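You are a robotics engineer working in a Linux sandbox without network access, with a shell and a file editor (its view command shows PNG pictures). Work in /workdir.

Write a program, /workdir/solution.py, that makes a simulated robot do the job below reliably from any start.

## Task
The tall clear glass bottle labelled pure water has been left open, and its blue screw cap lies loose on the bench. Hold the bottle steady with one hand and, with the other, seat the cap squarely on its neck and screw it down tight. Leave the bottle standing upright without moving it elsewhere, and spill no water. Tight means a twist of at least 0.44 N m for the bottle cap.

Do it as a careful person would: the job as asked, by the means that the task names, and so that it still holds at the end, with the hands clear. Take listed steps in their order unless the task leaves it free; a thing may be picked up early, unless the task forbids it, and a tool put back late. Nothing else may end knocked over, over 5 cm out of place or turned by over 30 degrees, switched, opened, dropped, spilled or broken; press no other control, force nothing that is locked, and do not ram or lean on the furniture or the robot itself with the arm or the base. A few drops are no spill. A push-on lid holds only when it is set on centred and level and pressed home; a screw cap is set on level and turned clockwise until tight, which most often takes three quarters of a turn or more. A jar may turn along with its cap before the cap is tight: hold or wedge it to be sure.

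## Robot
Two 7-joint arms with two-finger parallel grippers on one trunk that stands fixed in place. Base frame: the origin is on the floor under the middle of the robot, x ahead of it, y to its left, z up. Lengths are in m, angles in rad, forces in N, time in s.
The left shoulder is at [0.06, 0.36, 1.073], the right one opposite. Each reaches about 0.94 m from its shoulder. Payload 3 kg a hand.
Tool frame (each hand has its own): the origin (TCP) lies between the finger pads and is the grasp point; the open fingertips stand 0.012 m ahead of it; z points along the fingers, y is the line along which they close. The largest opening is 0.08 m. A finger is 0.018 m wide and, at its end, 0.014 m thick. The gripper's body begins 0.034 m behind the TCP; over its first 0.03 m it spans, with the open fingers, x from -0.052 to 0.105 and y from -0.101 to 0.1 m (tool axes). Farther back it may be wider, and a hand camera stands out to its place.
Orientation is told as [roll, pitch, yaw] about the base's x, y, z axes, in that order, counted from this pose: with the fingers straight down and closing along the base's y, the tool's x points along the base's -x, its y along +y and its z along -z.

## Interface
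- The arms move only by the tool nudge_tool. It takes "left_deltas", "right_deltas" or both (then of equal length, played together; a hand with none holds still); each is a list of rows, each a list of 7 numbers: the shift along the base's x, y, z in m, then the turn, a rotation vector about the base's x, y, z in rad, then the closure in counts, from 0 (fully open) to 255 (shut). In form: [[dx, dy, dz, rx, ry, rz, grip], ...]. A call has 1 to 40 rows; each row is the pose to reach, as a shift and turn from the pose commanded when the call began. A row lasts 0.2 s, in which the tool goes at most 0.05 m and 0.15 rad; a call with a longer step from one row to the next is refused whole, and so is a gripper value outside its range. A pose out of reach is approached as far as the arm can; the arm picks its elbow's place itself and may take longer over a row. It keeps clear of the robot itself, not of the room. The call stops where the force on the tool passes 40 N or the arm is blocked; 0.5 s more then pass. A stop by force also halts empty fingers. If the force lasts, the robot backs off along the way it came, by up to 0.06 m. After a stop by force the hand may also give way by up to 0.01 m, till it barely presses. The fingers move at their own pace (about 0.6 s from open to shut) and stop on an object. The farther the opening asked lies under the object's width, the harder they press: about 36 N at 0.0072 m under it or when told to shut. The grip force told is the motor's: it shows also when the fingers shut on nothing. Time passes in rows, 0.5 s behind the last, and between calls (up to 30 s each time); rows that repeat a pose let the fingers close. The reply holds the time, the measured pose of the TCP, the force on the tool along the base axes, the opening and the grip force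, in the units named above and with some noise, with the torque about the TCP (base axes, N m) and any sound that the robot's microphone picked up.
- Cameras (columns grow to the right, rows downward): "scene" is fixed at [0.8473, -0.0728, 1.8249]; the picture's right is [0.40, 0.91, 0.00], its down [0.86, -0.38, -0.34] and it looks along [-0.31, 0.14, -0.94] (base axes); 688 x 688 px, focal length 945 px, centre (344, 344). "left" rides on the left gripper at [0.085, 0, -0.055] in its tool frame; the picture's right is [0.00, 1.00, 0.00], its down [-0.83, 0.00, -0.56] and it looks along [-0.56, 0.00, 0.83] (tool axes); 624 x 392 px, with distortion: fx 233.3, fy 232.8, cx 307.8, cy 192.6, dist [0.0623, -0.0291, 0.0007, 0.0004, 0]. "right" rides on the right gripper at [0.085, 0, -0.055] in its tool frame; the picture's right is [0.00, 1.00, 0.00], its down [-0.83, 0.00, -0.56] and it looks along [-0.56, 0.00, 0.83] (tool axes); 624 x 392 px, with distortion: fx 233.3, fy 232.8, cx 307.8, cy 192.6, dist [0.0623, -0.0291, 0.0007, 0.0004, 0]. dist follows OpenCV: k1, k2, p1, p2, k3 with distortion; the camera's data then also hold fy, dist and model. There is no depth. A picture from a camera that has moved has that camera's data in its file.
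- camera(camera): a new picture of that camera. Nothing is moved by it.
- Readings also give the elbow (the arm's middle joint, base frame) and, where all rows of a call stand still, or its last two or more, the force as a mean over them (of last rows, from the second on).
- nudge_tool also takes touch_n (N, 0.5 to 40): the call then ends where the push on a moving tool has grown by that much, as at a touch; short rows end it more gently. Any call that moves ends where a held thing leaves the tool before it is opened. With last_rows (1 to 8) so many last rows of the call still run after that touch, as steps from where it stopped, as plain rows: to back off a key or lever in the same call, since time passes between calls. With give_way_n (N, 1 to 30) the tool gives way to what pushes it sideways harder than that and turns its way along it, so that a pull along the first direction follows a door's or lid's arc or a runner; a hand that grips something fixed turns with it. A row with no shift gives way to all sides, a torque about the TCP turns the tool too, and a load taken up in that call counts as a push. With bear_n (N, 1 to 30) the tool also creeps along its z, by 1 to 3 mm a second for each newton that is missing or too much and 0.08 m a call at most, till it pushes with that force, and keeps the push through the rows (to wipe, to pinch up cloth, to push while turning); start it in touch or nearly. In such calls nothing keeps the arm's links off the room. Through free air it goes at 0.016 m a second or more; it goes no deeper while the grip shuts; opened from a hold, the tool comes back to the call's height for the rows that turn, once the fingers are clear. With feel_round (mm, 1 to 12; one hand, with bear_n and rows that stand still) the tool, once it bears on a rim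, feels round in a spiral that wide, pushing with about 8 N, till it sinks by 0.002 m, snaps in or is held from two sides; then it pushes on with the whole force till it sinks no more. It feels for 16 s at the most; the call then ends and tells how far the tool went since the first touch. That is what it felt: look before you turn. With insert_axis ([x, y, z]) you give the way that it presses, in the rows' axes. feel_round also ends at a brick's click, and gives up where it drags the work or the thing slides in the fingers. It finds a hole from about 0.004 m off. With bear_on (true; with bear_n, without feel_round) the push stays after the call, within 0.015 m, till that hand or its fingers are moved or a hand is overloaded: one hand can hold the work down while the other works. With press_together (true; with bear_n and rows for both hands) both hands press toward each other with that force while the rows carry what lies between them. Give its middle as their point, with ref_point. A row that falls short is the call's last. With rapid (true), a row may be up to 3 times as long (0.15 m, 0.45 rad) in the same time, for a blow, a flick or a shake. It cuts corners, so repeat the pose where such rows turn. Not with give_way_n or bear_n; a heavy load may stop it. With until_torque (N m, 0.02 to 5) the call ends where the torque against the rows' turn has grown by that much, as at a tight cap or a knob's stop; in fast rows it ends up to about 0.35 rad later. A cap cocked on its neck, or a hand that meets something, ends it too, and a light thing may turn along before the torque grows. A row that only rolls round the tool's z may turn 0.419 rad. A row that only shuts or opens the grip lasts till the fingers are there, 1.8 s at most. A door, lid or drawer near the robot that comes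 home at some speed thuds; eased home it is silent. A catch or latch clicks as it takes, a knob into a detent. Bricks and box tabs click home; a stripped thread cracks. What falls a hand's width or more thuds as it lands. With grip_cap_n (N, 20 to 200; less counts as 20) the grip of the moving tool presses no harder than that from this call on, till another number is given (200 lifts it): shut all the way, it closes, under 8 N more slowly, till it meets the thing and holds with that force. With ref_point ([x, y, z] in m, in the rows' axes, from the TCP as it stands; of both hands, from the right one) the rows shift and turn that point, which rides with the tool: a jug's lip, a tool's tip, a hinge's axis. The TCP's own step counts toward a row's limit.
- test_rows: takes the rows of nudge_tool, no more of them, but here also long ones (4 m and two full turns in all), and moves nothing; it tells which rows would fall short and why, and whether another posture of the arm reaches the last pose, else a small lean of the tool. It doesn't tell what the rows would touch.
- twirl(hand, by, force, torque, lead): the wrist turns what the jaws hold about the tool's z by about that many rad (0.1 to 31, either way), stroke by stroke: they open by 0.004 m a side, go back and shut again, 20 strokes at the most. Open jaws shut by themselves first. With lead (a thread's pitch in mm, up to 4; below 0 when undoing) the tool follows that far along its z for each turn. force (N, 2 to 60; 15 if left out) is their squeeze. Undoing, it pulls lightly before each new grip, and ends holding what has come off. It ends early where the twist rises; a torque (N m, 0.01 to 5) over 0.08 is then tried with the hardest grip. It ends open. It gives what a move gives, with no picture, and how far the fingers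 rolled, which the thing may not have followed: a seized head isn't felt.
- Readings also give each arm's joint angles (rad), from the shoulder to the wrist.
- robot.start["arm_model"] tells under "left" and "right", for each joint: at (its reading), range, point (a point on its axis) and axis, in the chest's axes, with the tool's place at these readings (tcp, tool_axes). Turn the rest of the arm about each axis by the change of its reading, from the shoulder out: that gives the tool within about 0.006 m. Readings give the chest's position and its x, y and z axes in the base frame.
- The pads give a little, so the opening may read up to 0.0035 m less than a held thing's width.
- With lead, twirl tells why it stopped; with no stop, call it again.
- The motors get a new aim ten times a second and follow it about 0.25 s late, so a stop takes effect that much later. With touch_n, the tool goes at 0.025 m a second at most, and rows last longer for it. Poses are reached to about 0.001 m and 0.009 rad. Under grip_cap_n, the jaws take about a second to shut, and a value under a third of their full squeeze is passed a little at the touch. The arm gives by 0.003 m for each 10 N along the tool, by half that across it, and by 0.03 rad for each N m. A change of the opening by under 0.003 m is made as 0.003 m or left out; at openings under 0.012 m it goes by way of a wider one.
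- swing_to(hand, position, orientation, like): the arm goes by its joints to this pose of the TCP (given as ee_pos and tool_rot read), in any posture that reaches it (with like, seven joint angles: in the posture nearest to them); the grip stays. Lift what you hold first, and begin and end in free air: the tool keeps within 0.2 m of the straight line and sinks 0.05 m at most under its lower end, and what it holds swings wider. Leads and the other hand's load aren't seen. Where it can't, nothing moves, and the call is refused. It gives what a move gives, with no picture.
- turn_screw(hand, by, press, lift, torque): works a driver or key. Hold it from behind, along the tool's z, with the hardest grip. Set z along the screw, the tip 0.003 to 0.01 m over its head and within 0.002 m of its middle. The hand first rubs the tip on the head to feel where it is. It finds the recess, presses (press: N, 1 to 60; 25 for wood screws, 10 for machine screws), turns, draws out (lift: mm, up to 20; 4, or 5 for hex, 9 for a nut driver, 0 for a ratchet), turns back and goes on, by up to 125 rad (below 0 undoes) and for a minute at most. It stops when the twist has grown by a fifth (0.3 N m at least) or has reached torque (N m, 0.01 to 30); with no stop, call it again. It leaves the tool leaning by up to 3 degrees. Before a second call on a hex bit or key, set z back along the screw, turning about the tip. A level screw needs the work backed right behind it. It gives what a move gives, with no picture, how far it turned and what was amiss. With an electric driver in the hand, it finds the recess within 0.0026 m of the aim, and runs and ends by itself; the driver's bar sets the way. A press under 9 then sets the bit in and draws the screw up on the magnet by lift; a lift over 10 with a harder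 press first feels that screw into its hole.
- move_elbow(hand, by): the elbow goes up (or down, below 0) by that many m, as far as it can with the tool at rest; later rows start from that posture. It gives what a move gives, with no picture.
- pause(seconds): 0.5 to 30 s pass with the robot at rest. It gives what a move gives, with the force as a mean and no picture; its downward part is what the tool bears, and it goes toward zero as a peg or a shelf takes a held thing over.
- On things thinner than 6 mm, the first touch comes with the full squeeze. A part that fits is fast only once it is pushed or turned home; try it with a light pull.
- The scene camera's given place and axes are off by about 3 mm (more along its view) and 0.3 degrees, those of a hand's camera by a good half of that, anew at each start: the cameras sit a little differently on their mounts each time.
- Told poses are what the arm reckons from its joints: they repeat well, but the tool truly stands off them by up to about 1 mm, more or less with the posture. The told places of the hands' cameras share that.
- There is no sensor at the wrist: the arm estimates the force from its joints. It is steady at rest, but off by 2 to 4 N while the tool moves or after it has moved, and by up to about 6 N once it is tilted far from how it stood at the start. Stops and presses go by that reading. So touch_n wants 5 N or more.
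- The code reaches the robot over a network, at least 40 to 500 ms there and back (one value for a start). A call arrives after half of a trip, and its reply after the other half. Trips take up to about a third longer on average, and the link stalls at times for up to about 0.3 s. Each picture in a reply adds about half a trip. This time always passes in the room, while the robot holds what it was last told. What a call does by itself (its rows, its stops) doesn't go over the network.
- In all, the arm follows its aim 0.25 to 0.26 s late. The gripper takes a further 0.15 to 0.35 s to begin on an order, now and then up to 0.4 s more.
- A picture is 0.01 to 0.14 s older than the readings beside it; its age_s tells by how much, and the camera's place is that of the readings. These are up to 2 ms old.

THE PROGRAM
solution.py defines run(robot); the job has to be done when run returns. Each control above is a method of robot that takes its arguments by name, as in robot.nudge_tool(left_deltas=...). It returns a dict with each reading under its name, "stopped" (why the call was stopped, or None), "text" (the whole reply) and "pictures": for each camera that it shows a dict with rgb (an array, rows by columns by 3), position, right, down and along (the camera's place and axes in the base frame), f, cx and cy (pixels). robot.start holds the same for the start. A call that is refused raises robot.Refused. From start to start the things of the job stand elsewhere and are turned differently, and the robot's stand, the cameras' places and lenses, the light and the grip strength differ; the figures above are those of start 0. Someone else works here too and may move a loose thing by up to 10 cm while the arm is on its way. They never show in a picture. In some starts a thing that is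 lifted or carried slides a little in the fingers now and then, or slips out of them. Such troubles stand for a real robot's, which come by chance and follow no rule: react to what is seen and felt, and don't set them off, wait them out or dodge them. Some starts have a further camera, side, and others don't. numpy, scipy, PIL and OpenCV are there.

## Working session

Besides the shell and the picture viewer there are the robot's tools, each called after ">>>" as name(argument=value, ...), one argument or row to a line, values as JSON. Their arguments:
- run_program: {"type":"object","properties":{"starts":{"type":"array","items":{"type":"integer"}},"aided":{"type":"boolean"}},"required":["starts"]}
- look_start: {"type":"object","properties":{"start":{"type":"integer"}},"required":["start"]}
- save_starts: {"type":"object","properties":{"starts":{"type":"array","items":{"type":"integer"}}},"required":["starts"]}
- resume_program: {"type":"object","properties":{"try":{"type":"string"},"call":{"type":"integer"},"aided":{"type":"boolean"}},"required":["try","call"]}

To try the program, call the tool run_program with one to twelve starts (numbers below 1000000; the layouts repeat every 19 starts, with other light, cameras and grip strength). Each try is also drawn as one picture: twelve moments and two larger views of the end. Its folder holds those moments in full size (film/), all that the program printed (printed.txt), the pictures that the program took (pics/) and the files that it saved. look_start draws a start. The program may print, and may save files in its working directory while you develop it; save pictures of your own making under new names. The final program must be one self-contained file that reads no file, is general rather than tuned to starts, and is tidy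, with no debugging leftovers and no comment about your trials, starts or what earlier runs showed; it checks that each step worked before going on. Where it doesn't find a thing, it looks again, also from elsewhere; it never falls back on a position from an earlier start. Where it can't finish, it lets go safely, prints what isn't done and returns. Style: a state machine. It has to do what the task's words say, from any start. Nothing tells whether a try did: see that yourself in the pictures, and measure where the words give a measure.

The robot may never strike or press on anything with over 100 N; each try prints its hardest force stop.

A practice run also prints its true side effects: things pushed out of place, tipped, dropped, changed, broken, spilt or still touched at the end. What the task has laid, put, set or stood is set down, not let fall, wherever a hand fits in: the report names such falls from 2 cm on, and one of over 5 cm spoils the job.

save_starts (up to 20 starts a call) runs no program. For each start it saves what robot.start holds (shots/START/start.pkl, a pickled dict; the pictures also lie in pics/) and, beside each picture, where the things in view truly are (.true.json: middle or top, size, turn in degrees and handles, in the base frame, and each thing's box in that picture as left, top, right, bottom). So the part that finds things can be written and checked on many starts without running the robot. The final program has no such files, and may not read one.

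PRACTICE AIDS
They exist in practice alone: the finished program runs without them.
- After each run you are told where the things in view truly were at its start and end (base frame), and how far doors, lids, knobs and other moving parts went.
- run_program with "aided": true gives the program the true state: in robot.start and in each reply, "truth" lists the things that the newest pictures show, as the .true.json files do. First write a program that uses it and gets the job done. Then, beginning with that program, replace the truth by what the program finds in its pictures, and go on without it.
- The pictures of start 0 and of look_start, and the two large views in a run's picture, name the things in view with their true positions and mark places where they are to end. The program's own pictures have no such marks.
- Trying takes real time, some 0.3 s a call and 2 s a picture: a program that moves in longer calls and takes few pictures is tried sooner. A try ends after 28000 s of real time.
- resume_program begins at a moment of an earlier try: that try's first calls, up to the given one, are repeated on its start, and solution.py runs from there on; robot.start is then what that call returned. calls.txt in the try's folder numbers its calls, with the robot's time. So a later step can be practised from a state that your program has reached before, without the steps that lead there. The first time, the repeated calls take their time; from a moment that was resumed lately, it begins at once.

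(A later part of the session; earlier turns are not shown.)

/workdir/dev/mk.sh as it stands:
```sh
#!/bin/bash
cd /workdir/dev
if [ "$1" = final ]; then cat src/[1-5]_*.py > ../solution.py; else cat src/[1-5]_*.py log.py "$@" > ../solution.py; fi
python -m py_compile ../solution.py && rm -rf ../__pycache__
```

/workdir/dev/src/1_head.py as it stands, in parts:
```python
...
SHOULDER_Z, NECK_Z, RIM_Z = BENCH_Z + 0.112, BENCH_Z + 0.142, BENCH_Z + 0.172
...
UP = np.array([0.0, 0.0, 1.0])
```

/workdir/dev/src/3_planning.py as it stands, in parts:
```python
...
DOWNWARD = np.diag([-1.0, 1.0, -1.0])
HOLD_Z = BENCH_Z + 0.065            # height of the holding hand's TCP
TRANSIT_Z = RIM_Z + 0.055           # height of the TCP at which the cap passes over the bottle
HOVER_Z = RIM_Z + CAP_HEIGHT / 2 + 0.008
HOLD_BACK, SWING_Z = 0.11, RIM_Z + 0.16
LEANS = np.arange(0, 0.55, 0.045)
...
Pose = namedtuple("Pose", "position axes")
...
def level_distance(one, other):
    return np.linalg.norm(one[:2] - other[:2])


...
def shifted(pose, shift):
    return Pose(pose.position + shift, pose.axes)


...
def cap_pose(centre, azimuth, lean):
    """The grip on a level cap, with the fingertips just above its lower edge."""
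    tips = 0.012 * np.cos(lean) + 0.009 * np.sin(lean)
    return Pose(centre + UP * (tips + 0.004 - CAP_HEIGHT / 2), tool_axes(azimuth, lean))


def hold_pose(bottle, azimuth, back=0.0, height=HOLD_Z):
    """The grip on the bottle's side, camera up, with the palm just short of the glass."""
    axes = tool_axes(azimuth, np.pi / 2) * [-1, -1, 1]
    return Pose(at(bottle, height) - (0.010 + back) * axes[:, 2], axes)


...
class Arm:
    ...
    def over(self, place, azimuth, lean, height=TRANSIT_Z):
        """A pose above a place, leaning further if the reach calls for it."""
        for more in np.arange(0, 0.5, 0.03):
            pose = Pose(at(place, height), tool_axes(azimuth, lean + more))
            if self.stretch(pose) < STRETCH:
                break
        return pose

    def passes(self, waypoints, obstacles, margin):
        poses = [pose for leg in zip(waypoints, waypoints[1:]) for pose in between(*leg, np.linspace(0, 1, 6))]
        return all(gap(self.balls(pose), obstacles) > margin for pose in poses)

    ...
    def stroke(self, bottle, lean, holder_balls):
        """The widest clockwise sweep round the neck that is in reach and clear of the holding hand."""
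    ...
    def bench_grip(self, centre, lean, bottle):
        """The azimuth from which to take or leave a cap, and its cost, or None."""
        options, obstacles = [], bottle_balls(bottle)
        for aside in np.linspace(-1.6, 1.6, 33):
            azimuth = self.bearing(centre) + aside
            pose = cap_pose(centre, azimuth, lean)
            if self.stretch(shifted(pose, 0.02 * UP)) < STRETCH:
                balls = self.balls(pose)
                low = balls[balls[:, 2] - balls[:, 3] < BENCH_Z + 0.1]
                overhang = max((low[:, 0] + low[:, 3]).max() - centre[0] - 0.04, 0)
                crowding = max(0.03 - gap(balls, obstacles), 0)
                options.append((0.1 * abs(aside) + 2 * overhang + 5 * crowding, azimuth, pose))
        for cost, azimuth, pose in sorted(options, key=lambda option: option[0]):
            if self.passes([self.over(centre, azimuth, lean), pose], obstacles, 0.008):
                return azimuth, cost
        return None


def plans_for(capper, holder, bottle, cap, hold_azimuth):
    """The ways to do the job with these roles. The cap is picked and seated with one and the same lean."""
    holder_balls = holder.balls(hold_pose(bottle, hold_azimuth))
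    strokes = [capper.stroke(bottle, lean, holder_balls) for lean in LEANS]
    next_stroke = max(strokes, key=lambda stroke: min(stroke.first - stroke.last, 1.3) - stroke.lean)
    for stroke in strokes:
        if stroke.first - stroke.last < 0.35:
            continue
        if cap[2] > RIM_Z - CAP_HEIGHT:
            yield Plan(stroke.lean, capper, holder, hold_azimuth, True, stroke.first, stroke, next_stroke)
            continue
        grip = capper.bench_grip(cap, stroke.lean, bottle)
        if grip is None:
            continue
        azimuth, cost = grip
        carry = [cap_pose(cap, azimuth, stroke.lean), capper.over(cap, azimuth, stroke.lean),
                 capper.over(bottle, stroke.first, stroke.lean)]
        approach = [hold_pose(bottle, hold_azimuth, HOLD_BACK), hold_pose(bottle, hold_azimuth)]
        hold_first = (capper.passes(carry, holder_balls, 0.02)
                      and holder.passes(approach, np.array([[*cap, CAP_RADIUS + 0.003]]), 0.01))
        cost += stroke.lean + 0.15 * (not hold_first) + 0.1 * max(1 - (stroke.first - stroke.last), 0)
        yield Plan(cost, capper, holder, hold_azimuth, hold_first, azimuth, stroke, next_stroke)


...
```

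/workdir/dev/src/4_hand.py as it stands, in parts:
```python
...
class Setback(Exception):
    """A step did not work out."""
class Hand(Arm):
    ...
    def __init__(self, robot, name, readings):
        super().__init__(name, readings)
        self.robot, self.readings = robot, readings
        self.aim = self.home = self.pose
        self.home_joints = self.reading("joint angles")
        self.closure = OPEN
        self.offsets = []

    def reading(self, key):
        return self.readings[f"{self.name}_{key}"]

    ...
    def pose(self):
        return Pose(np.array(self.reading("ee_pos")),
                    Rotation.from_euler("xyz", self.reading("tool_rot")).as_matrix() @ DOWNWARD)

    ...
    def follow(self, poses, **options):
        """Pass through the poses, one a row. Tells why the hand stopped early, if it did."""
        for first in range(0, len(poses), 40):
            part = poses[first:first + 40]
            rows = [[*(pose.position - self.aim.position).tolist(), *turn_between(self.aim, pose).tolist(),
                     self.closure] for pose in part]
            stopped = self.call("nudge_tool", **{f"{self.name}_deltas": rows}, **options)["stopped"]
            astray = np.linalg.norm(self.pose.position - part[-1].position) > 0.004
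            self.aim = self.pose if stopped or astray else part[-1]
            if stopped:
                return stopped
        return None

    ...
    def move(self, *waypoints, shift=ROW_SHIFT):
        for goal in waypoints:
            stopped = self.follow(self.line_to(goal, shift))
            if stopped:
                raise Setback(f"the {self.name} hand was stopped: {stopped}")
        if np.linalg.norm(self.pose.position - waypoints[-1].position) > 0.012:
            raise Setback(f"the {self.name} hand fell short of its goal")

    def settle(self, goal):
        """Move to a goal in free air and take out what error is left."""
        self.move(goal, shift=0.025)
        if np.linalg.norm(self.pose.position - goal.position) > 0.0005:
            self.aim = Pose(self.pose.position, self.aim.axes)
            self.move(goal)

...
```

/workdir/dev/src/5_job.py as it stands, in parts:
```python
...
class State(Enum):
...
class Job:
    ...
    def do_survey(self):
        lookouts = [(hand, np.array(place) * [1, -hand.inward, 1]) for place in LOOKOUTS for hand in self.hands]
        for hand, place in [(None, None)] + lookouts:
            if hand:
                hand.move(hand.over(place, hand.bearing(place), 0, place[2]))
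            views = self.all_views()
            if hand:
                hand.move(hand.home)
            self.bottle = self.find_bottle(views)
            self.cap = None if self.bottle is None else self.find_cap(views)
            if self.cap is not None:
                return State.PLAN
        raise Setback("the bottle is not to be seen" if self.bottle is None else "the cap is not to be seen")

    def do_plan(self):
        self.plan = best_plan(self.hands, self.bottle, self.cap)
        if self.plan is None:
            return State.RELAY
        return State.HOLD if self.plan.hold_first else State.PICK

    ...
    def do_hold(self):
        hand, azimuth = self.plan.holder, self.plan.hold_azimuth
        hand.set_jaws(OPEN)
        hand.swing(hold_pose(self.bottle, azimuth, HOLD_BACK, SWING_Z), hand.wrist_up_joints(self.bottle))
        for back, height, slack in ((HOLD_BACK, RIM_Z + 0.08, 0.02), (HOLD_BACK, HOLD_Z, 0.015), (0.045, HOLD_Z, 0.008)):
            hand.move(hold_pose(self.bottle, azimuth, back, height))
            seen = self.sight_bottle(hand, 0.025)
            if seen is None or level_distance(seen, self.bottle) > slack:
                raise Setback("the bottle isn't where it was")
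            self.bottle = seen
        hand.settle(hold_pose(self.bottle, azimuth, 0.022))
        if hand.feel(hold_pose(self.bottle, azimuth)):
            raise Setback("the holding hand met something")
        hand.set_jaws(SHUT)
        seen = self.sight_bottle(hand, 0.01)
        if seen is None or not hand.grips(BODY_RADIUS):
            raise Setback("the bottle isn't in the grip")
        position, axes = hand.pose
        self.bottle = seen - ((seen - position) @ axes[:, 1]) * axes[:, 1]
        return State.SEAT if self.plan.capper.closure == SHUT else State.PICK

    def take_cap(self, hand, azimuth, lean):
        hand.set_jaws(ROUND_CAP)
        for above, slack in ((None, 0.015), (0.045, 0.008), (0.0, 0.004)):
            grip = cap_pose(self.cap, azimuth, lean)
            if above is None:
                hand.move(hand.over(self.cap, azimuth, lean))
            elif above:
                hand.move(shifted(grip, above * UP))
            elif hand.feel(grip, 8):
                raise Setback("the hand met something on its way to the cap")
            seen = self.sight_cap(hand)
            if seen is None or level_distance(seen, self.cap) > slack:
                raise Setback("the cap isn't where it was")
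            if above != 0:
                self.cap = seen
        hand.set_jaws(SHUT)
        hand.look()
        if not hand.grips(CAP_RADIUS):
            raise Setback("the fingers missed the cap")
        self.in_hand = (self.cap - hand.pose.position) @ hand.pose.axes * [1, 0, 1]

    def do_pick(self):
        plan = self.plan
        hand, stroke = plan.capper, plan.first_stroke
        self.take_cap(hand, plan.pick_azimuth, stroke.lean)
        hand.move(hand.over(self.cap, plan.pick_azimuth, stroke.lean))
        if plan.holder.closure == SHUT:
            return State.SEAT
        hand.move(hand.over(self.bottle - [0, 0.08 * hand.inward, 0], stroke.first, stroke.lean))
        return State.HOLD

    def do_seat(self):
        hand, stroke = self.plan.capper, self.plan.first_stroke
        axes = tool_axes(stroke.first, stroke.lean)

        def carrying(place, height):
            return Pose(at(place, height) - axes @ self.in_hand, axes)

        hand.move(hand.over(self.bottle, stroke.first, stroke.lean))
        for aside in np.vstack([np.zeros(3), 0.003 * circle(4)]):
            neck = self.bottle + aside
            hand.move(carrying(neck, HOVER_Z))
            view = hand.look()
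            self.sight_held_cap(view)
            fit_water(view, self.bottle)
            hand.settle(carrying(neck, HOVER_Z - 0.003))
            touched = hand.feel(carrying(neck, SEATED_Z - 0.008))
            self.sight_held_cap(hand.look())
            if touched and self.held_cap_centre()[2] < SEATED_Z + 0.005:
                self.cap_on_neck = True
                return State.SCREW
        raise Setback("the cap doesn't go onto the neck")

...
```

View /workdir/dev/a.png

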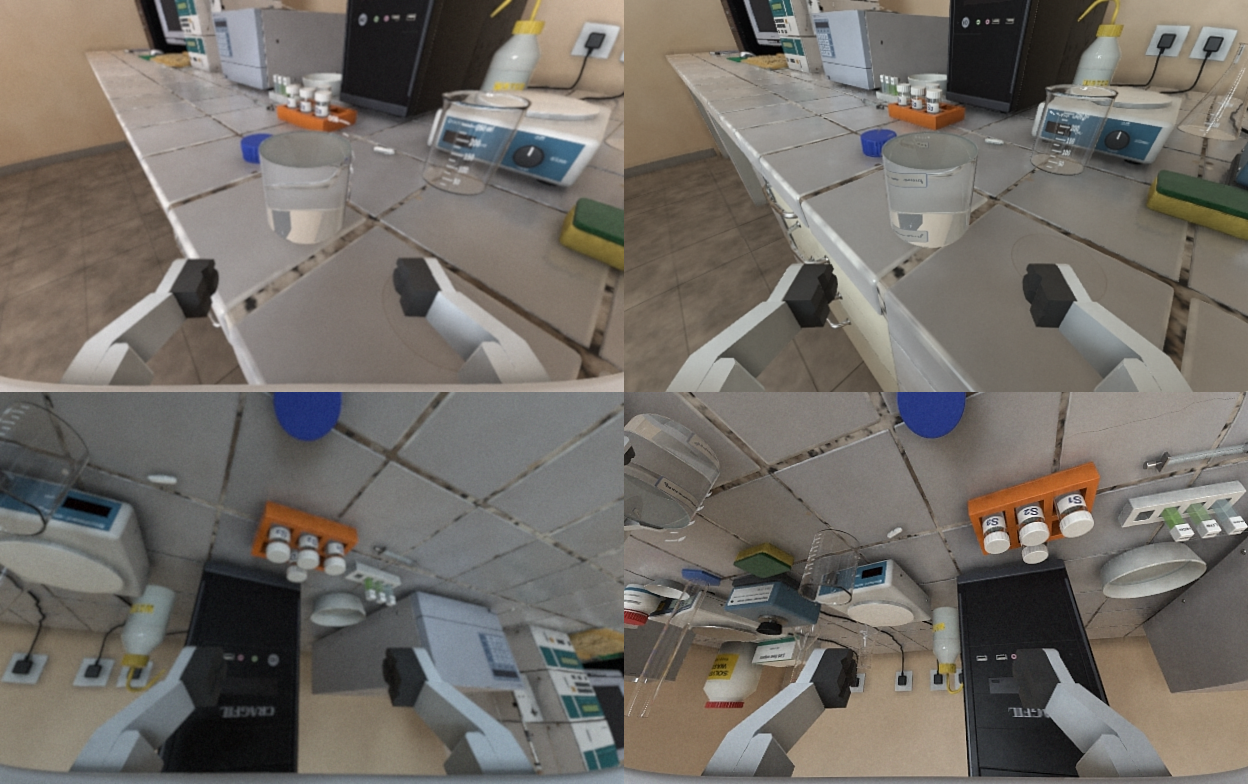

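```bash
cd /workdir/dev; python - <<'E'
p='src/3_planning.py'; s=open(p).read()
s=s.replace('''def hold_pose(''','''def drawn_back(pose):
    """The pose moved back along the tool, up to the height for carrying."""
    along = pose.axes[:, 2]
    return shifted(pose, along * max(TRANSIT_Z - pose.position[2], 0.03) / along[2])


def hold_pose(''')
s=s.replace('''            if self.passes([self.over(centre, azimuth, lean), pose], obstacles, 0.008):''','''            if self.passes([drawn_back(pose), shifted(pose, PEEK * UP), pose], obstacles, 0.008):''')
s=s.replace('''        carry = [cap_pose(cap, azimuth, stroke.lean), capper.over(cap, azimuth, stroke.lean),
                 capper.over(bottle, stroke.first, stroke.lean)]''','''        pose = cap_pose(cap, azimuth, stroke.lean)
        carry = [pose, drawn_back(pose), capper.over(bottle, stroke.first, stroke.lean)]''')
s=s.replace("HOLD_BACK, SWING_Z = 0.11, RIM_Z + 0.16","HOLD_BACK, SWING_Z = 0.10, RIM_Z + 0.16\nPEEK = 0.045                        # height above the grip for the last look at the cap")
s=s.replace("shifted(pose, 0.02 * UP)","shifted(pose, PEEK * UP)")
open(p,'w').write(s)
p='src/4_hand.py'; s=open(p).read()
s=s.replace('''        self.aim = self.home = self.pose
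        self.home_joints = self.reading("joint angles")
''','''        self.aim = self.pose
        self.rest = Pose(self.shoulder + [0.42, 0, 0.17], DOWNWARD)
        self.rest_joints = self.reading("joint angles")
''')
open(p,'w').write(s)
p='src/5_job.py'; s=open(p).read()
s=s.replace("hand.move(hand.home)","hand.move(hand.rest)")
s=s.replace('''        return State.HOLD if self.plan.hold_first else State.PICK''','''        idle = self.plan.capper if self.plan.hold_first else self.plan.holder
        idle.move(idle.rest)
        return State.HOLD if self.plan.hold_first else State.PICK''')
s=s.replace("((HOLD_BACK, RIM_Z + 0.08, 0.02), (HOLD_BACK, HOLD_Z, 0.015), (0.045, HOLD_Z, 0.008))","((HOLD_BACK, RIM_Z + 0.06, 0.02), (0.06, HOLD_Z + 0.07, 0.01), (0.04, HOLD_Z, 0.005))")
s=s.replace('''            if seen is None or level_distance(seen, self.bottle) > slack:
                raise Setback("the bottle isn't where it was")
            self.bottle = seen
        hand.settle(hold_pose(self.bottle, azimuth, 0.022))
''','''            if seen is None and height == HOLD_Z:
                continue
            if seen is None or level_distance(seen, self.bottle) > slack:
                raise Setback("the bottle isn't where it was")
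            self.bottle = seen
''')
s=s.replace('''                hand.move(hand.over(self.cap, azimuth, lean))
            elif above''','''                hand.move(drawn_back(grip))
            elif above''').replace("(0.045, 0.008), (0.0, 0.004)","(PEEK, 0.008), (0.0, 0.008)")
s=s.replace("        hand.move(hand.over(self.cap, plan.pick_azimuth, stroke.lean))\n","        hand.move(shifted(hand.aim, PEEK * UP), drawn_back(hand.aim))\n")
s=s.replace("            hand.settle(carrying(neck, HOVER_Z - 0.003))\n","")
s=s.replace('''            if seen is None or level_distance(seen, self.cap) > slack:''','''            if above != 0 and (seen is None or level_distance(seen, self.cap) > slack):''')
open(p,'w').write(s)
E
./mk.sh
```

```text
(no output)
```

>>> run_program(
  starts=[2,4,6,13,15,28],
  aided=true,
)

```text
start 2: the program ran to its end; ended at 114 s after 54 calls; force stops 0; side effects: none; picture: runs/012_start2/film.png
truly, at the start (base frame, m): pure water bottle middle [0.707, -0.257, 0.946], turned 131.0 degrees; bottle cap middle [0.74, 0.05, 0.872], turned -90.0 degrees
truly, at the end (base frame, m): pure water bottle middle [0.706, -0.258, 0.946], turned 130.0 degrees; bottle cap middle [0.706, -0.258, 1.023], turned -35.0 degrees; medium beaker middle [0.885, -0.16, 0.907], turned -70.0 degrees; stir bar middle [0.888, -0.061, 0.864], turned -70.0 degrees; sponge middle [0.875, -0.3, 0.873]; stirrer dial middle [0.936, -0.209, 0.894], turned to 0.0 degrees (shut 0.0, open 180.0); measuring cylinder middle [0.89, -0.49, 0.985], turned -90.0 degrees; vial cap middle [0.891, 0.082, 0.918], turned -84.0 degrees; sample vial middle [0.891, 0.082, 0.892], turned -84.0 degrees; mixer cup middle [0.98, -0.38, 0.951], slid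 to -0.0 (shut 0.0, open 0.004); vial cap middle [0.889, 0.124, 0.918], turned -92.0 degrees; sample vial middle [0.889, 0.124, 0.892], turned -92.0 degrees; magnetic stirrer middle [1.04, -0.17, 0.895], turned -88.0 degrees; vortex mixer middle [0.98, -0.38, 0.899], turned -95.0 degrees; vial rack middle [0.91, 0.125, 0.873], turned -87.0 degrees; vial cap middle [0.931, 0.126, 0.918], turned -76.0 degrees
truly, parts that move: spare computer power button slides from 0 (shut) to 2 (open) mm: -0 at the start, -0 to -0 on the way, -0 at the end; syringe plunger slides from 0 (shut) to 60 (open) mm: -0 at the start, -0 to -0 on the way, -0 at the end; stirrer dial turns from 0 (shut) to 180 (open) degrees: 0 at the start, 0 to 0 on the way, 0 at the end; top lab drawer unit drawer slides from 0 (shut) to 455 (open) mm: 0 at the start, 0 to 0 on the way, 0 at the end; mixer cup slides from 0 (shut) to 4 (open) mm: -0 at the start, -0 to -0 on the way, -0 at the end

start 4: the program ran to its end; ended at 122 s after 57 calls; force stops 0; side effects: none; picture: runs/012_start4/film.png
truly, at the start (base frame, m): pure water bottle middle [0.8, -0.008, 0.946], turned 46.0 degrees; measuring cylinder middle [0.99, -0.39, 0.985], turned -90.0 degrees
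truly, at the end (base frame, m): pure water bottle middle [0.801, -0.008, 0.946], turned 40.0 degrees; bottle cap middle [0.801, -0.008, 1.023], turned -63.0 degrees; medium beaker middle [0.985, -0.06, 0.907], turned -70.0 degrees; sponge middle [0.975, -0.2, 0.873]; stir bar middle [0.988, 0.039, 0.864], turned -70.0 degrees; stirrer dial middle [1.036, -0.109, 0.894], turned to 0.0 degrees (shut 0.0, open 180.0); vial cap middle [0.991, 0.182, 0.918], turned -84.0 degrees; vial cap middle [0.989, 0.224, 0.918], turned -92.0 degrees; sample vial middle [0.991, 0.182, 0.892], turned -84.0 degrees; vial cap middle [0.987, 0.266, 0.918], turned -100.0 degrees; sample vial middle [0.989, 0.224, 0.892], turned -92.0 degrees; vial cap middle [1.031, 0.226, 0.918], turned -76.0 degrees; sample vial middle [0.987, 0.266, 0.892], turned -100.0 degrees; vial rack middle [1.01, 0.225, 0.873], turned -87.0 degrees; measuring cylinder middle [0.99, -0.39, 0.985], turned -90.0 degrees; mixer cup middle [1.08, -0.28, 0.951], slid to -0.0 (shut 0.0, open 0.004)
truly, parts that move: stirrer dial turns from 0 (shut) to 180 (open) degrees: 0 at the start, 0 to 0 on the way, 0 at the end; mixer cup slides from 0 (shut) to 4 (open) mm: -0 at the start, -0 to -0 on the way, -0 at the end; syringe plunger slides from 0 (shut) to 60 (open) mm: -0 at the start, -0 to -0 on the way, -0 at the end

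start 6: the program ran to its end; ended at 127 s after 65 calls; force stops 0; side effects: none; picture: runs/012_start6/film.png
truly, at the start (base frame, m): pure water bottle middle [0.775, -0.153, 0.946], turned 34.0 degrees; bottle cap middle [0.79, 0.1, 0.872], turned -90.0 degrees; measuring cylinder middle [0.94, -0.44, 0.985], turned -90.0 degrees
truly, at the end (base frame, m): pure water bottle middle [0.777, -0.155, 0.946], turned 29.0 degrees; bottle cap middle [0.777, -0.155, 1.023], turned -40.0 degrees; medium beaker middle [0.935, -0.11, 0.907], turned -70.0 degrees; stir bar middle [0.938, -0.011, 0.864], turned -70.0 degrees; sponge middle [0.925, -0.25, 0.873]; stirrer dial middle [0.986, -0.159, 0.894], turned to 0.0 degrees (shut 0.0, open 180.0); vial cap middle [0.941, 0.132, 0.918], turned -84.0 degrees; sample vial middle [0.941, 0.132, 0.892], turned -84.0 degrees; vial cap middle [0.939, 0.174, 0.918], turned -92.0 degrees; measuring cylinder middle [0.94, -0.44, 0.985], turned -90.0 degrees; sample vial middle [0.939, 0.174, 0.892], turned -92.0 degrees; mixer cup middle [1.03, -0.33, 0.951], slid to -0.0 (shut 0.0, open 0.004); vial rack middle [0.96, 0.175, 0.873], turned -87.0 degrees; vial cap middle [0.937, 0.216, 0.918], turned -100.0 degrees; vial cap middle [0.981, 0.176, 0.918], turned -76.0 degrees; sample vial middle [0.937, 0.216, 0.892], turned -100.0 degrees
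truly, parts that move: syringe plunger slides from 0 (shut) to 60 (open) mm: -0 at the start, -0 to -0 on the way, -0 at the end; spare computer power button slides from 0 (shut) to 2 (open) mm: -0 at the start, -0 to -0 on the way, -0 at the end; stirrer dial turns from 0 (shut) to 180 (open) degrees: 0 at the start, 0 to 0 on the way, 0 at the end; top lab drawer unit drawer slides from 0 (shut) to 455 (open) mm: 0 at the start, 0 to 0 on the way, 0 at the end; mixer cup slides from 0 (shut) to 4 (open) mm: -0 at the start, -0 to -0 on the way, -0 at the end

start 13: the program ran to its end; ended at 130 s after 78 calls; force stops 0; side effects: none; picture: runs/012_start13/film.png
truly, at the start (base frame, m): pure water bottle middle [0.752, -0.158, 0.946], turned 35.0 degrees; bottle cap middle [0.79, 0.1, 0.872], turned -90.0 degrees
truly, at the end (base frame, m): pure water bottle middle [0.753, -0.158, 0.946], turned 34.0 degrees; bottle cap middle [0.753, -0.158, 1.023], turned -90.0 degrees; sponge middle [0.925, -0.25, 0.873]; medium beaker middle [0.935, -0.11, 0.907], turned -70.0 degrees; stirrer dial middle [0.986, -0.159, 0.894], turned to 0.0 degrees (shut 0.0, open 180.0); measuring cylinder middle [0.94, -0.44, 0.985], turned -90.0 degrees; stir bar middle [0.938, -0.011, 0.864], turned -70.0 degrees; mixer cup middle [1.03, -0.33, 0.951], slid to -0.0 (shut 0.0, open 0.004); vial cap middle [0.941, 0.132, 0.918], turned -84.0 degrees; vortex mixer middle [1.03, -0.33, 0.899], turned -95.0 degrees; sample vial middle [0.941, 0.132, 0.892], turned -84.0 degrees; vial cap middle [0.939, 0.174, 0.918], turned -92.0 degrees; sample vial middle [0.939, 0.174, 0.892], turned -92.0 degrees; weighing dish middle [0.938, -0.535, 0.871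], turned -90.0 degrees; vial cap middle [0.937, 0.216, 0.918], turned -100.0 degrees; vial cap middle [0.981, 0.176, 0.918], turned -76.0 degrees
truly, parts that move: stirrer dial turns from 0 (shut) to 180 (open) degrees: 0 at the start, 0 to 0 on the way, 0 at the end; mixer cup slides from 0 (shut) to 4 (open) mm: -0 at the start, -0 to -0 on the way, -0 at the end; syringe plunger slides from 0 (shut) to 60 (open) mm: -0 at the start, -0 to -0 on the way, -0 at the end

start 15: the program ran to its end; ended at 25 s after 13 calls; force stops 0; side effects: none; picture: runs/012_start15/film.png
truly, at the start (base frame, m): pure water bottle middle [0.818, -0.186, 0.946], turned -50.0 degrees; bottle cap middle [0.79, 0.1, 0.872], turned -90.0 degrees; vial cap middle [0.939, 0.174, 0.918], turned -92.0 degrees; vial cap middle [0.937, 0.216, 0.918], turned -100.0 degrees; vial cap middle [0.941, 0.132, 0.918], turned -84.0 degrees; sample vial middle [0.939, 0.174, 0.892], turned -92.0 degrees; sample vial middle [0.937, 0.216, 0.892], turned -100.0 degrees; sample vial middle [0.941, 0.132, 0.892], turned -84.0 degrees
truly, at the end (base frame, m): pure water bottle middle [0.818, -0.186, 0.946], turned -50.0 degrees; bottle cap middle [0.731, 0.012, 0.872], turned -90.0 degrees; medium beaker middle [0.935, -0.11, 0.907], turned -70.0 degrees; stir bar middle [0.938, -0.011, 0.864], turned -70.0 degrees; vial cap middle [0.941, 0.132, 0.918], turned -84.0 degrees; sample vial middle [0.941, 0.132, 0.892], turned -84.0 degrees; vial cap middle [0.939, 0.174, 0.918], turned -92.0 degrees; stirrer dial middle [0.986, -0.159, 0.894], turned to 0.0 degrees (shut 0.0, open 180.0); sample vial middle [0.939, 0.174, 0.892], turned -92.0 degrees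; vial cap middle [0.937, 0.216, 0.918], turned -100.0 degrees; vial cap middle [0.981, 0.176, 0.918], turned -76.0 degrees; sponge middle [0.925, -0.25, 0.873]; vial rack middle [0.96, 0.175, 0.873], turned -87.0 degrees; sample vial middle [0.937, 0.216, 0.892], turned -100.0 degrees; sample vial middle [0.981, 0.176, 0.892], turned -76.0 degrees; spare computer power button middle [1.084, 0.182, 1.028], slid to -0.0 (shut 0.0, open 0.002)
truly, parts that move: syringe plunger slides from 0 (shut) to 60 (open) mm: -0 at the start, -0 to -0 on the way, -0 at the end; spare computer power button slides from 0 (shut) to 2 (open) mm: -0 at the start, -0 to -0 on the way, -0 at the end; stirrer dial turns from 0 (shut) to 180 (open) degrees: 0 at the start, 0 to 0 on the way, 0 at the end; top lab drawer unit drawer slides from 0 (shut) to 455 (open) mm: 0 at the start, 0 to 0 on the way, 0 at the end
PICK: the right hand was stopped: stopped in row 5 (right hand): the held thing left the tool; the commanded pose is now the measured one

start 28: the program ran to its end; ended at 110 s after 66 calls; force stops 0; side effects: none; picture: runs/012_start28/film.png
truly, at the start (base frame, m): pure water bottle middle [0.723, -0.128, 0.946], turned 159.0 degrees
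truly, at the end (base frame, m): pure water bottle middle [0.723, -0.128, 0.946], turned 158.0 degrees; bottle cap middle [0.723, -0.128, 1.023], turned -80.0 degrees; medium beaker middle [0.935, -0.16, 0.907], turned -70.0 degrees; sponge middle [0.925, -0.3, 0.873]; stir bar middle [0.938, -0.061, 0.864], turned -70.0 degrees; stirrer dial middle [0.986, -0.209, 0.894], turned to 0.0 degrees (shut 0.0, open 180.0); vial cap middle [0.941, 0.082, 0.918], turned -84.0 degrees; vial cap middle [0.939, 0.124, 0.918], turned -92.0 degrees; sample vial middle [0.941, 0.082, 0.892], turned -84.0 degrees; sample vial middle [0.939, 0.124, 0.892], turned -92.0 degrees; vial cap middle [0.937, 0.166, 0.918], turned -100.0 degrees; vial cap middle [0.981, 0.126, 0.918], turned -76.0 degrees; measuring cylinder middle [0.94, -0.49, 0.985], turned -90.0 degrees; sample vial middle [0.937, 0.166, 0.892], turned -100.0 degrees; vial rack middle [0.96, 0.125, 0.873], turned -87.0 degrees; mixer cup middle [1.03, -0.38, 0.951], slid to -0.0 (shut 0.0, open 0.004)
truly, parts that move: stirrer dial turns from 0 (shut) to 180 (open) degrees: 0 at the start, 0 to 0 on the way, 0 at the end; mixer cup slides from 0 (shut) to 4 (open) mm: -0 at the start, -0 to -0 on the way, -0 at the end; syringe plunger slides from 0 (shut) to 60 (open) mm: -0 at the start, -0 to -0 on the way, -0 at the end; top lab drawer unit drawer slides from 0 (shut) to 455 (open) mm: 0 at the start, 0 to 0 on the way, 0 at the end
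```

```bash
cd /workdir; cat > dev/sl.sh <<'E'
#!/bin/bash
# short log: sl.sh RUN [from-pattern]
sed -n "/${2:-truth}/,\$p" /workdir/runs/$1/log.txt | grep -v "^   cam \|sight_bottle\|sight_held_cap None" | sed -e 's/ q\[.*//' -e "s/{'until_torque': 0.35}/UT/; s/{'touch_n': [0-9.]*}/TN/; s/ (right hand)//; s/ (left hand)//; s/the torque grew by the amount asked/torque/; s/stopped in row/st/; s/nudge/n/; s/  */ /g" | cut -c1-${W:-215}
E
chmod +x dev/sl.sh; dev/sl.sh 012_start15 do_pick | tail -8; dev/sl.sh 012_start6 do_screw; for s in 2 4 13 28; do dev/sl.sh 012_start$s do_screw | grep -B5 do_release; done
```

```text
 16.4 r n16 TN p[0.7892,0.1007,0.8788] r[-0.002,-0.359,0.464] F[-2.0,0.3,-0.8] Mz -0.01/-0.05 w0.0711 tle[0.818,-0.186,0.946]y-50t0 cap[0.79,0.1,0.872]y-90t0 
 sight_cap None 
 18.6 r n1 p[0.7891,0.1006,0.8784] r[-0.002,-0.359,0.464] F[-2.0,0.4,-0.9] Mz -0.02/-0.06 w0.0524 tle[0.818,-0.186,0.946]y-50t0 cap[0.79,0.101,0.873]y-90t0 
 20.4 r n3 p[0.7885,0.1005,0.9238] r[-0.002,-0.359,0.462] F[-0.7,-0.2,-2.2] Mz -0.14/-0.04 w0.0524 tle[0.818,-0.186,0.946]y-50t0 cap[0.79,0.101,0.918]y-90t0 
 22.6 r n8 p[0.7193,0.0654,1.0869] r[-0.002,-0.359,0.464] F[-2.0,0.2,-0.7] Mz -0.18/-0.03 w0.0524 tle[0.818,-0.186,0.946]y-50t0 cap[0.72,0.065,1.081]y-90t0 
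 24.5 r n14 p[0.7467,-0.026,1.087] r[-0.002,-0.359,0.707] F[0.1,1.2,0.5] Mz -0.04/-0.03 w0.0 tle[0.818,-0.186,0.946]y-50t0 cap[0.731,0.012,0.872]y-90t0 ['heard: thud','st 5: the held thing left the tool']
!! PICK: the right hand was stopped: st 5: the held thing left the tool; the commanded pose is now the measured one
== do_recover
== do_screw
 64.3 r n28 UT p[0.7761,-0.1536,1.0323] r[-0.004,-0.404,-0.812] F[-1.0,-1.4,0.6] Mz 0.06/-0.13 w0.0526 tle[0.775,-0.154,0.946]y33t0 cap[0.776,-0.154,1.026]y-162t0 
 65.6 r n1 p[0.7761,-0.1536,1.0323] r[-0.003,-0.401,-0.818] F[0.1,-1.1,0.9] Mz 0.03/-0.01 w0.0624 tle[0.775,-0.154,0.946]y33t0 cap[0.775,-0.154,1.026]y-163t0 
 72.1 r n28 p[0.7762,-0.1539,1.0299] r[-0.007,-0.002,1.382] F[-1.3,0.0,-0.9] Mz 0.18/0.03 w0.0624 tle[0.775,-0.153,0.946]y33t0 cap[0.775,-0.153,1.026]y-163t0 
 74.1 r n1 p[0.7751,-0.1534,1.0298] r[-0.005,0.003,1.382] F[-3.3,1.6,2.0] Mz 0.27/-0.15 w0.0526 tle[0.775,-0.153,0.946]y33t0 cap[0.776,-0.154,1.026]y-163t0 
 80.6 r n28 UT p[0.7756,-0.1527,1.0283] r[-0.01,0.007,-0.815] F[-2.7,-0.7,0.5] Mz 0.0/-0.2 w0.0526 tle[0.776,-0.153,0.946]y33t0 cap[0.776,-0.154,1.024]y72t0 
 82.5 r n1 p[0.7756,-0.1531,1.0277] r[-0.005,0.0,-0.815] F[-0.1,-1.6,-0.5] Mz 0.03/-0.13 w0.0616 tle[0.775,-0.153,0.946]y33t0 cap[0.775,-0.153,1.024]y72t0 
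 88.0 r n23 p[0.7762,-0.1534,1.0279] r[-0.009,0.0,1.382] F[0.1,-0.5,-0.6] Mz 0.02/-0.19 w0.0616 tle[0.775,-0.153,0.946]y33t0 cap[0.775,-0.153,1.024]y71t0 
 89.8 r n1 p[0.7754,-0.1534,1.028] r[-0.007,0.002,1.381] F[-1.9,-0.2,-0.6] Mz 0.09/-0.16 w0.0523 tle[0.776,-0.153,0.946]y33t0 cap[0.776,-0.153,1.024]y72t0 
 95.4 r n28 UT p[0.7752,-0.1526,1.0271] r[-0.009,0.007,-0.192] F[-1.5,-1.3,-1.1] Mz -0.17/0.27 w0.0523 tle[0.776,-0.153,0.946]y33t0 cap[0.776,-0.153,1.023]y-19t0 ['st 21: torque']
 96.4 r n1 p[0.7751,-0.1522,1.027] r[-0.008,0.005,-0.228] F[-1.4,-1.6,-0.7] Mz 0.49/-0.31 w0.0523 tle[0.776,-0.153,0.946]y32t0 cap[0.776,-0.153,1.023]y-21t0 
 97.5 r n1 p[0.7749,-0.1522,1.027] r[-0.009,0.005,-0.276] F[-0.9,-1.3,-0.9] Mz 0.53/-0.3 w0.0523 tle[0.776,-0.153,0.946]y32t0 cap[0.776,-0.153,1.023]y-23t0 
 98.6 r n1 p[0.7748,-0.1521,1.0269] r[-0.009,0.005,-0.318] F[-0.8,-1.8,-0.8] Mz 0.7/-0.43 w0.0523 tle[0.776,-0.153,0.946]y32t0 cap[0.776,-0.153,1.023]y-26t0 
 99.7 r n1 p[0.7753,-0.1521,1.027] r[-0.011,0.009,-0.351] F[-1.3,-1.9,-0.5] Mz 0.7/-0.46 w0.0523 tle[0.776,-0.153,0.946]y32t0 cap[0.776,-0.153,1.023]y-27t0 
 100.7 r n1 p[0.7748,-0.1521,1.0268] r[-0.009,0.007,-0.384] F[-1.5,-1.6,-0.7] Mz 0.8/-0.59 w0.0523 tle[0.776,-0.153,0.946]y32t0 cap[0.776,-0.153,1.023]y-29t0 
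 101.8 r n1 p[0.7752,-0.1524,1.0269] r[-0.007,0.011,-0.414] F[-0.6,-1.3,-0.8] Mz 0.63/-0.35 w0.0523 tle[0.775,-0.153,0.946]y32t0 cap[0.776,-0.153,1.023]y-29t0 
 102.9 r n1 p[0.7758,-0.1527,1.0273] r[-0.005,0.014,-0.452] F[-0.4,-2.0,-1.0] Mz 0.65/-0.46 w0.0519 tle[0.775,-0.153,0.946]y32t0 cap[0.775,-0.153,1.023]y-29t0 
 104.1 r n1 p[0.7755,-0.1529,1.0274] r[-0.005,0.009,-0.49] F[1.2,-1.8,-1.2] Mz 0.58/-0.55 w0.0515 tle[0.775,-0.153,0.946]y32t0 cap[0.775,-0.153,1.023]y-29t0 
 105.2 r n1 p[0.7757,-0.1523,1.0274] r[-0.009,0.01,-0.515] F[0.6,-0.8,-1.0] Mz 0.79/-0.61 w0.0515 tle[0.775,-0.153,0.946]y32t0 cap[0.775,-0.152,1.023]y-30t0 
 106.3 r n1 p[0.7757,-0.1524,1.0274] r[-0.007,0.012,-0.539] F[-0.9,-1.8,-1.8] Mz 0.78/-0.63 w0.0515 tle[0.775,-0.153,0.946]y31t0 cap[0.775,-0.153,1.023]y-31t0 
 107.3 r n1 p[0.7757,-0.1525,1.0273] r[-0.009,0.012,-0.571] F[-1.3,-2.1,-1.6] Mz 0.86/-0.68 w0.0515 tle[0.775,-0.153,0.946]y31t0 cap[0.775,-0.153,1.023]y-33t0 
 108.4 r n1 p[0.7757,-0.1523,1.0274] r[-0.009,0.012,-0.588] F[-2.6,-2.9,-0.9] Mz 0.85/-0.71 w0.0515 tle[0.775,-0.153,0.946]y31t0 cap[0.775,-0.152,1.023]y-34t0 
 109.4 r n1 p[0.7757,-0.1528,1.0273] r[-0.007,0.013,-0.609] F[-2.0,-3.0,-1.5] Mz 0.82/-0.69 w0.0515 tle[0.775,-0.153,0.946]y31t0 cap[0.775,-0.153,1.023]y-35t0 
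 110.5 r n1 p[0.7757,-0.1526,1.0273] r[-0.009,0.012,-0.63] F[-1.2,-2.7,-1.3] Mz 0.69/-0.6 w0.0515 tle[0.775,-0.153,0.946]y31t0 cap[0.775,-0.153,1.023]y-36t0 
 111.5 r n1 p[0.7757,-0.1529,1.0272] r[-0.007,0.012,-0.66] F[-1.5,-3.0,-1.0] Mz 0.74/-0.7 w0.0515 tle[0.775,-0.153,0.946]y31t0 cap[0.775,-0.153,1.023]y-38t0 
 112.6 r n1 p[0.7757,-0.1526,1.0273] r[-0.009,0.012,-0.677] F[-0.9,-2.8,-1.4] Mz 0.7/-0.66 w0.0515 tle[0.775,-0.153,0.946]y31t0 cap[0.775,-0.153,1.023]y-39t0 
 113.7 r n1 p[0.7762,-0.1536,1.0271] r[-0.007,0.01,-0.712] F[2.4,-3.9,-0.9] Mz 0.66/-0.52 w0.0515 tle[0.775,-0.154,0.946]y30t0 cap[0.776,-0.153,1.023]y-40t0 
 114.7 r n1 p[0.776,-0.1537,1.0272] r[-0.007,0.007,-0.742] F[3.6,-4.9,-1.4] Mz 0.93/-0.74 w0.0515 tle[0.776,-0.154,0.946]y28t0 cap[0.775,-0.154,1.023]y-42t0 
== do_release
 117.0 r n1 p[0.7762,-0.154,1.0271] r[-0.003,0.01,-0.735] F[0.5,-1.7,-1.4] Mz 0.08/-0.15 w0.0706 tle[0.777,-0.155,0.946]y29t0 cap[0.777,-0.155,1.023]y-40t0 
 118.5 r n3 p[0.7755,-0.1526,1.0628] r[-0.011,0.005,-0.761] F[-1.1,-0.7,-0.8] Mz 0.05/-0.14 w0.0706 tle[0.777,-0.155,0.946]y29t0 cap[0.777,-0.155,1.023]y-40t0 
 120.0 l n1 p[0.7702,-0.1457,0.9249] r[0.503,1.562,2.711] F[3.0,0.8,-0.3] Mz -0.17/0.06 w0.08 tle[0.777,-0.155,0.946]y29t0 cap[0.777,-0.155,1.023]y-40t0 
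 122.1 l n6 p[0.7463,-0.114,0.9254] r[0.508,1.562,2.717] F[1.2,0.2,-0.9] Mz -0.04/0.05 w0.08 tle[0.777,-0.155,0.946]y29t0 cap[0.777,-0.155,1.023]y-40t0 
 123.7 l n4 p[0.7092,-0.0658,0.975] r[0.539,1.56,2.749] F[1.2,-0.9,-0.9] Mz -0.15/0.15 w0.08 tle[0.777,-0.155,0.946]y29t0 cap[0.777,-0.155,1.023]y-40t0 
== do_verify
 127.3 r n6 p[0.7251,-0.233,1.122] r[-0.009,0.005,-0.761] F[0.0,-0.4,2.2] Mz 0.17/-0.14 w0.0706 tle[0.777,-0.155,0.946]y29t0 cap[0.777,-0.155,1.023]y-40t0 
 97.8 r n1 p[0.7056,-0.2574,1.0275] r[0.005,0.002,-0.445] F[0.6,-1.5,1.6] Mz 0.39/-0.63 w0.0522 tle[0.706,-0.258,0.946]y129t0 cap[0.706,-0.258,1.023]y-31t0 
 98.9 r n1 p[0.7055,-0.2574,1.0274] r[0.005,0.0,-0.471] F[-1.5,-1.4,2.1] Mz 0.51/-0.74 w0.0522 tle[0.706,-0.258,0.946]y129t0 cap[0.706,-0.258,1.023]y-33t0 
 99.9 r n1 p[0.7054,-0.2574,1.0275] r[0.006,0.0,-0.494] F[-0.4,-1.2,1.9] Mz 0.49/-0.81 w0.0522 tle[0.706,-0.258,0.946]y129t0 cap[0.706,-0.258,1.023]y-34t0 
 101.0 r n1 p[0.7053,-0.2574,1.0275] r[0.005,-0.001,-0.511] F[1.0,-2.0,1.3] Mz 0.6/-0.79 w0.0522 tle[0.706,-0.258,0.946]y129t0 cap[0.706,-0.258,1.023]y-35t0 
 102.0 r n1 p[0.7053,-0.2574,1.0275] r[0.005,-0.003,-0.531] F[1.1,-2.4,2.1] Mz 0.64/-0.86 w0.0522 tle[0.706,-0.258,0.946]y129t0 cap[0.706,-0.258,1.023]y-36t0 
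== do_release
 104.8 l n1 p[0.8004,-0.0078,1.0301] r[0.002,-0.405,0.338] F[1.0,-0.1,-1.9] Mz 0.22/0.11 w0.0524 tle[0.8,-0.008,0.946]y45t0 cap[0.8,-0.008,1.023]y-39t0 
 106.9 l n21 UT p[0.8011,-0.0076,1.0298] r[0.0,-0.407,-0.026] F[-0.1,0.2,-0.8] Mz -0.37/0.46 w0.0524 tle[0.801,-0.008,0.946]y42t0 cap[0.801,-0.008,1.023]y-60t0 ['st 6: torque']
 108.0 l n1 p[0.8012,-0.0078,1.0298] r[0.0,-0.407,-0.058] F[1.5,-1.0,-0.9] Mz 0.94/-0.49 w0.0524 tle[0.801,-0.008,0.946]y40t0 cap[0.801,-0.008,1.023]y-62t0 
 109.1 l n1 p[0.8012,-0.0077,1.0298] r[-0.002,-0.405,-0.08] F[0.5,-1.3,-1.6] Mz 0.77/-0.56 w0.0524 tle[0.801,-0.008,0.946]y40t0 cap[0.801,-0.008,1.023]y-63t0 
 110.1 l n1 p[0.8013,-0.0074,1.0298] r[-0.003,-0.405,-0.094] F[1.1,-2.5,-1.3] Mz 0.92/-0.62 w0.0524 tle[0.801,-0.008,0.946]y40t0 cap[0.801,-0.007,1.023]y-64t0 
== do_release
 116.8 l n1 p[0.7533,-0.1582,1.0297] r[-0.002,-0.54,-0.369] F[-0.4,-2.7,1.8] Mz 0.73/-0.91 w0.0522 tle[0.752,-0.158,0.946]y33t0 cap[0.752,-0.157,1.023]y-87t0 
 117.6 l n1 p[0.7532,-0.1584,1.0296] r[0.0,-0.539,-0.393] F[0.4,-2.7,1.0] Mz 0.69/-0.96 w0.0522 tle[0.752,-0.158,0.946]y33t0 cap[0.752,-0.158,1.023]y-88t0 
 118.5 l n1 p[0.7533,-0.1583,1.0296] r[0.0,-0.539,-0.417] F[1.1,-3.5,1.6] Mz 0.73/-0.96 w0.0522 tle[0.752,-0.158,0.946]y33t0 cap[0.752,-0.157,1.023]y-89t0 
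 119.3 l n1 p[0.7534,-0.1582,1.0296] r[-0.002,-0.539,-0.438] F[1.9,-4.0,1.7] Mz 0.75/-1.0 w0.0522 tle[0.752,-0.157,0.946]y33t0 cap[0.752,-0.157,1.023]y-91t0 
 120.1 l n1 p[0.7534,-0.1583,1.0296] r[0.0,-0.539,-0.461] F[2.1,-3.6,1.8] Mz 0.88/-1.12 w0.0522 tle[0.752,-0.158,0.946]y32t0 cap[0.753,-0.157,1.023]y-92t0 
== do_release
 97.0 l n15 p[0.7241,-0.1287,1.0294] r[0.002,-0.365,0.082] F[1.8,-0.2,1.0] Mz 0.17/-0.19 w0.0622 tle[0.723,-0.127,0.946]y158t0 cap[0.723,-0.127,1.023]y-78t0 
 98.9 l n1 p[0.7241,-0.1279,1.0291] r[0.004,-0.365,0.08] F[0.1,0.8,1.1] Mz 0.11/-0.22 w0.052 tle[0.723,-0.128,0.946]y158t0 cap[0.723,-0.128,1.023]y-78t0 
 99.6 l n1 p[0.7241,-0.128,1.0291] r[0.002,-0.365,0.064] F[2.4,-0.2,1.4] Mz 0.44/-0.63 w0.052 tle[0.723,-0.128,0.946]y157t0 cap[0.723,-0.128,1.023]y-79t0 
 100.4 l n1 p[0.7241,-0.1281,1.0291] r[0.002,-0.365,0.033] F[2.8,-0.3,1.1] Mz 0.81/-0.9 w0.052 tle[0.723,-0.128,0.946]y157t0 cap[0.723,-0.128,1.023]y-80t0 
 101.2 l n1 p[0.7241,-0.128,1.0291] r[0.0,-0.363,0.01] F[1.1,0.1,0.2] Mz 0.88/-0.98 w0.052 tle[0.723,-0.128,0.946]y157t0 cap[0.723,-0.128,1.023]y-82t0 
== do_release
```

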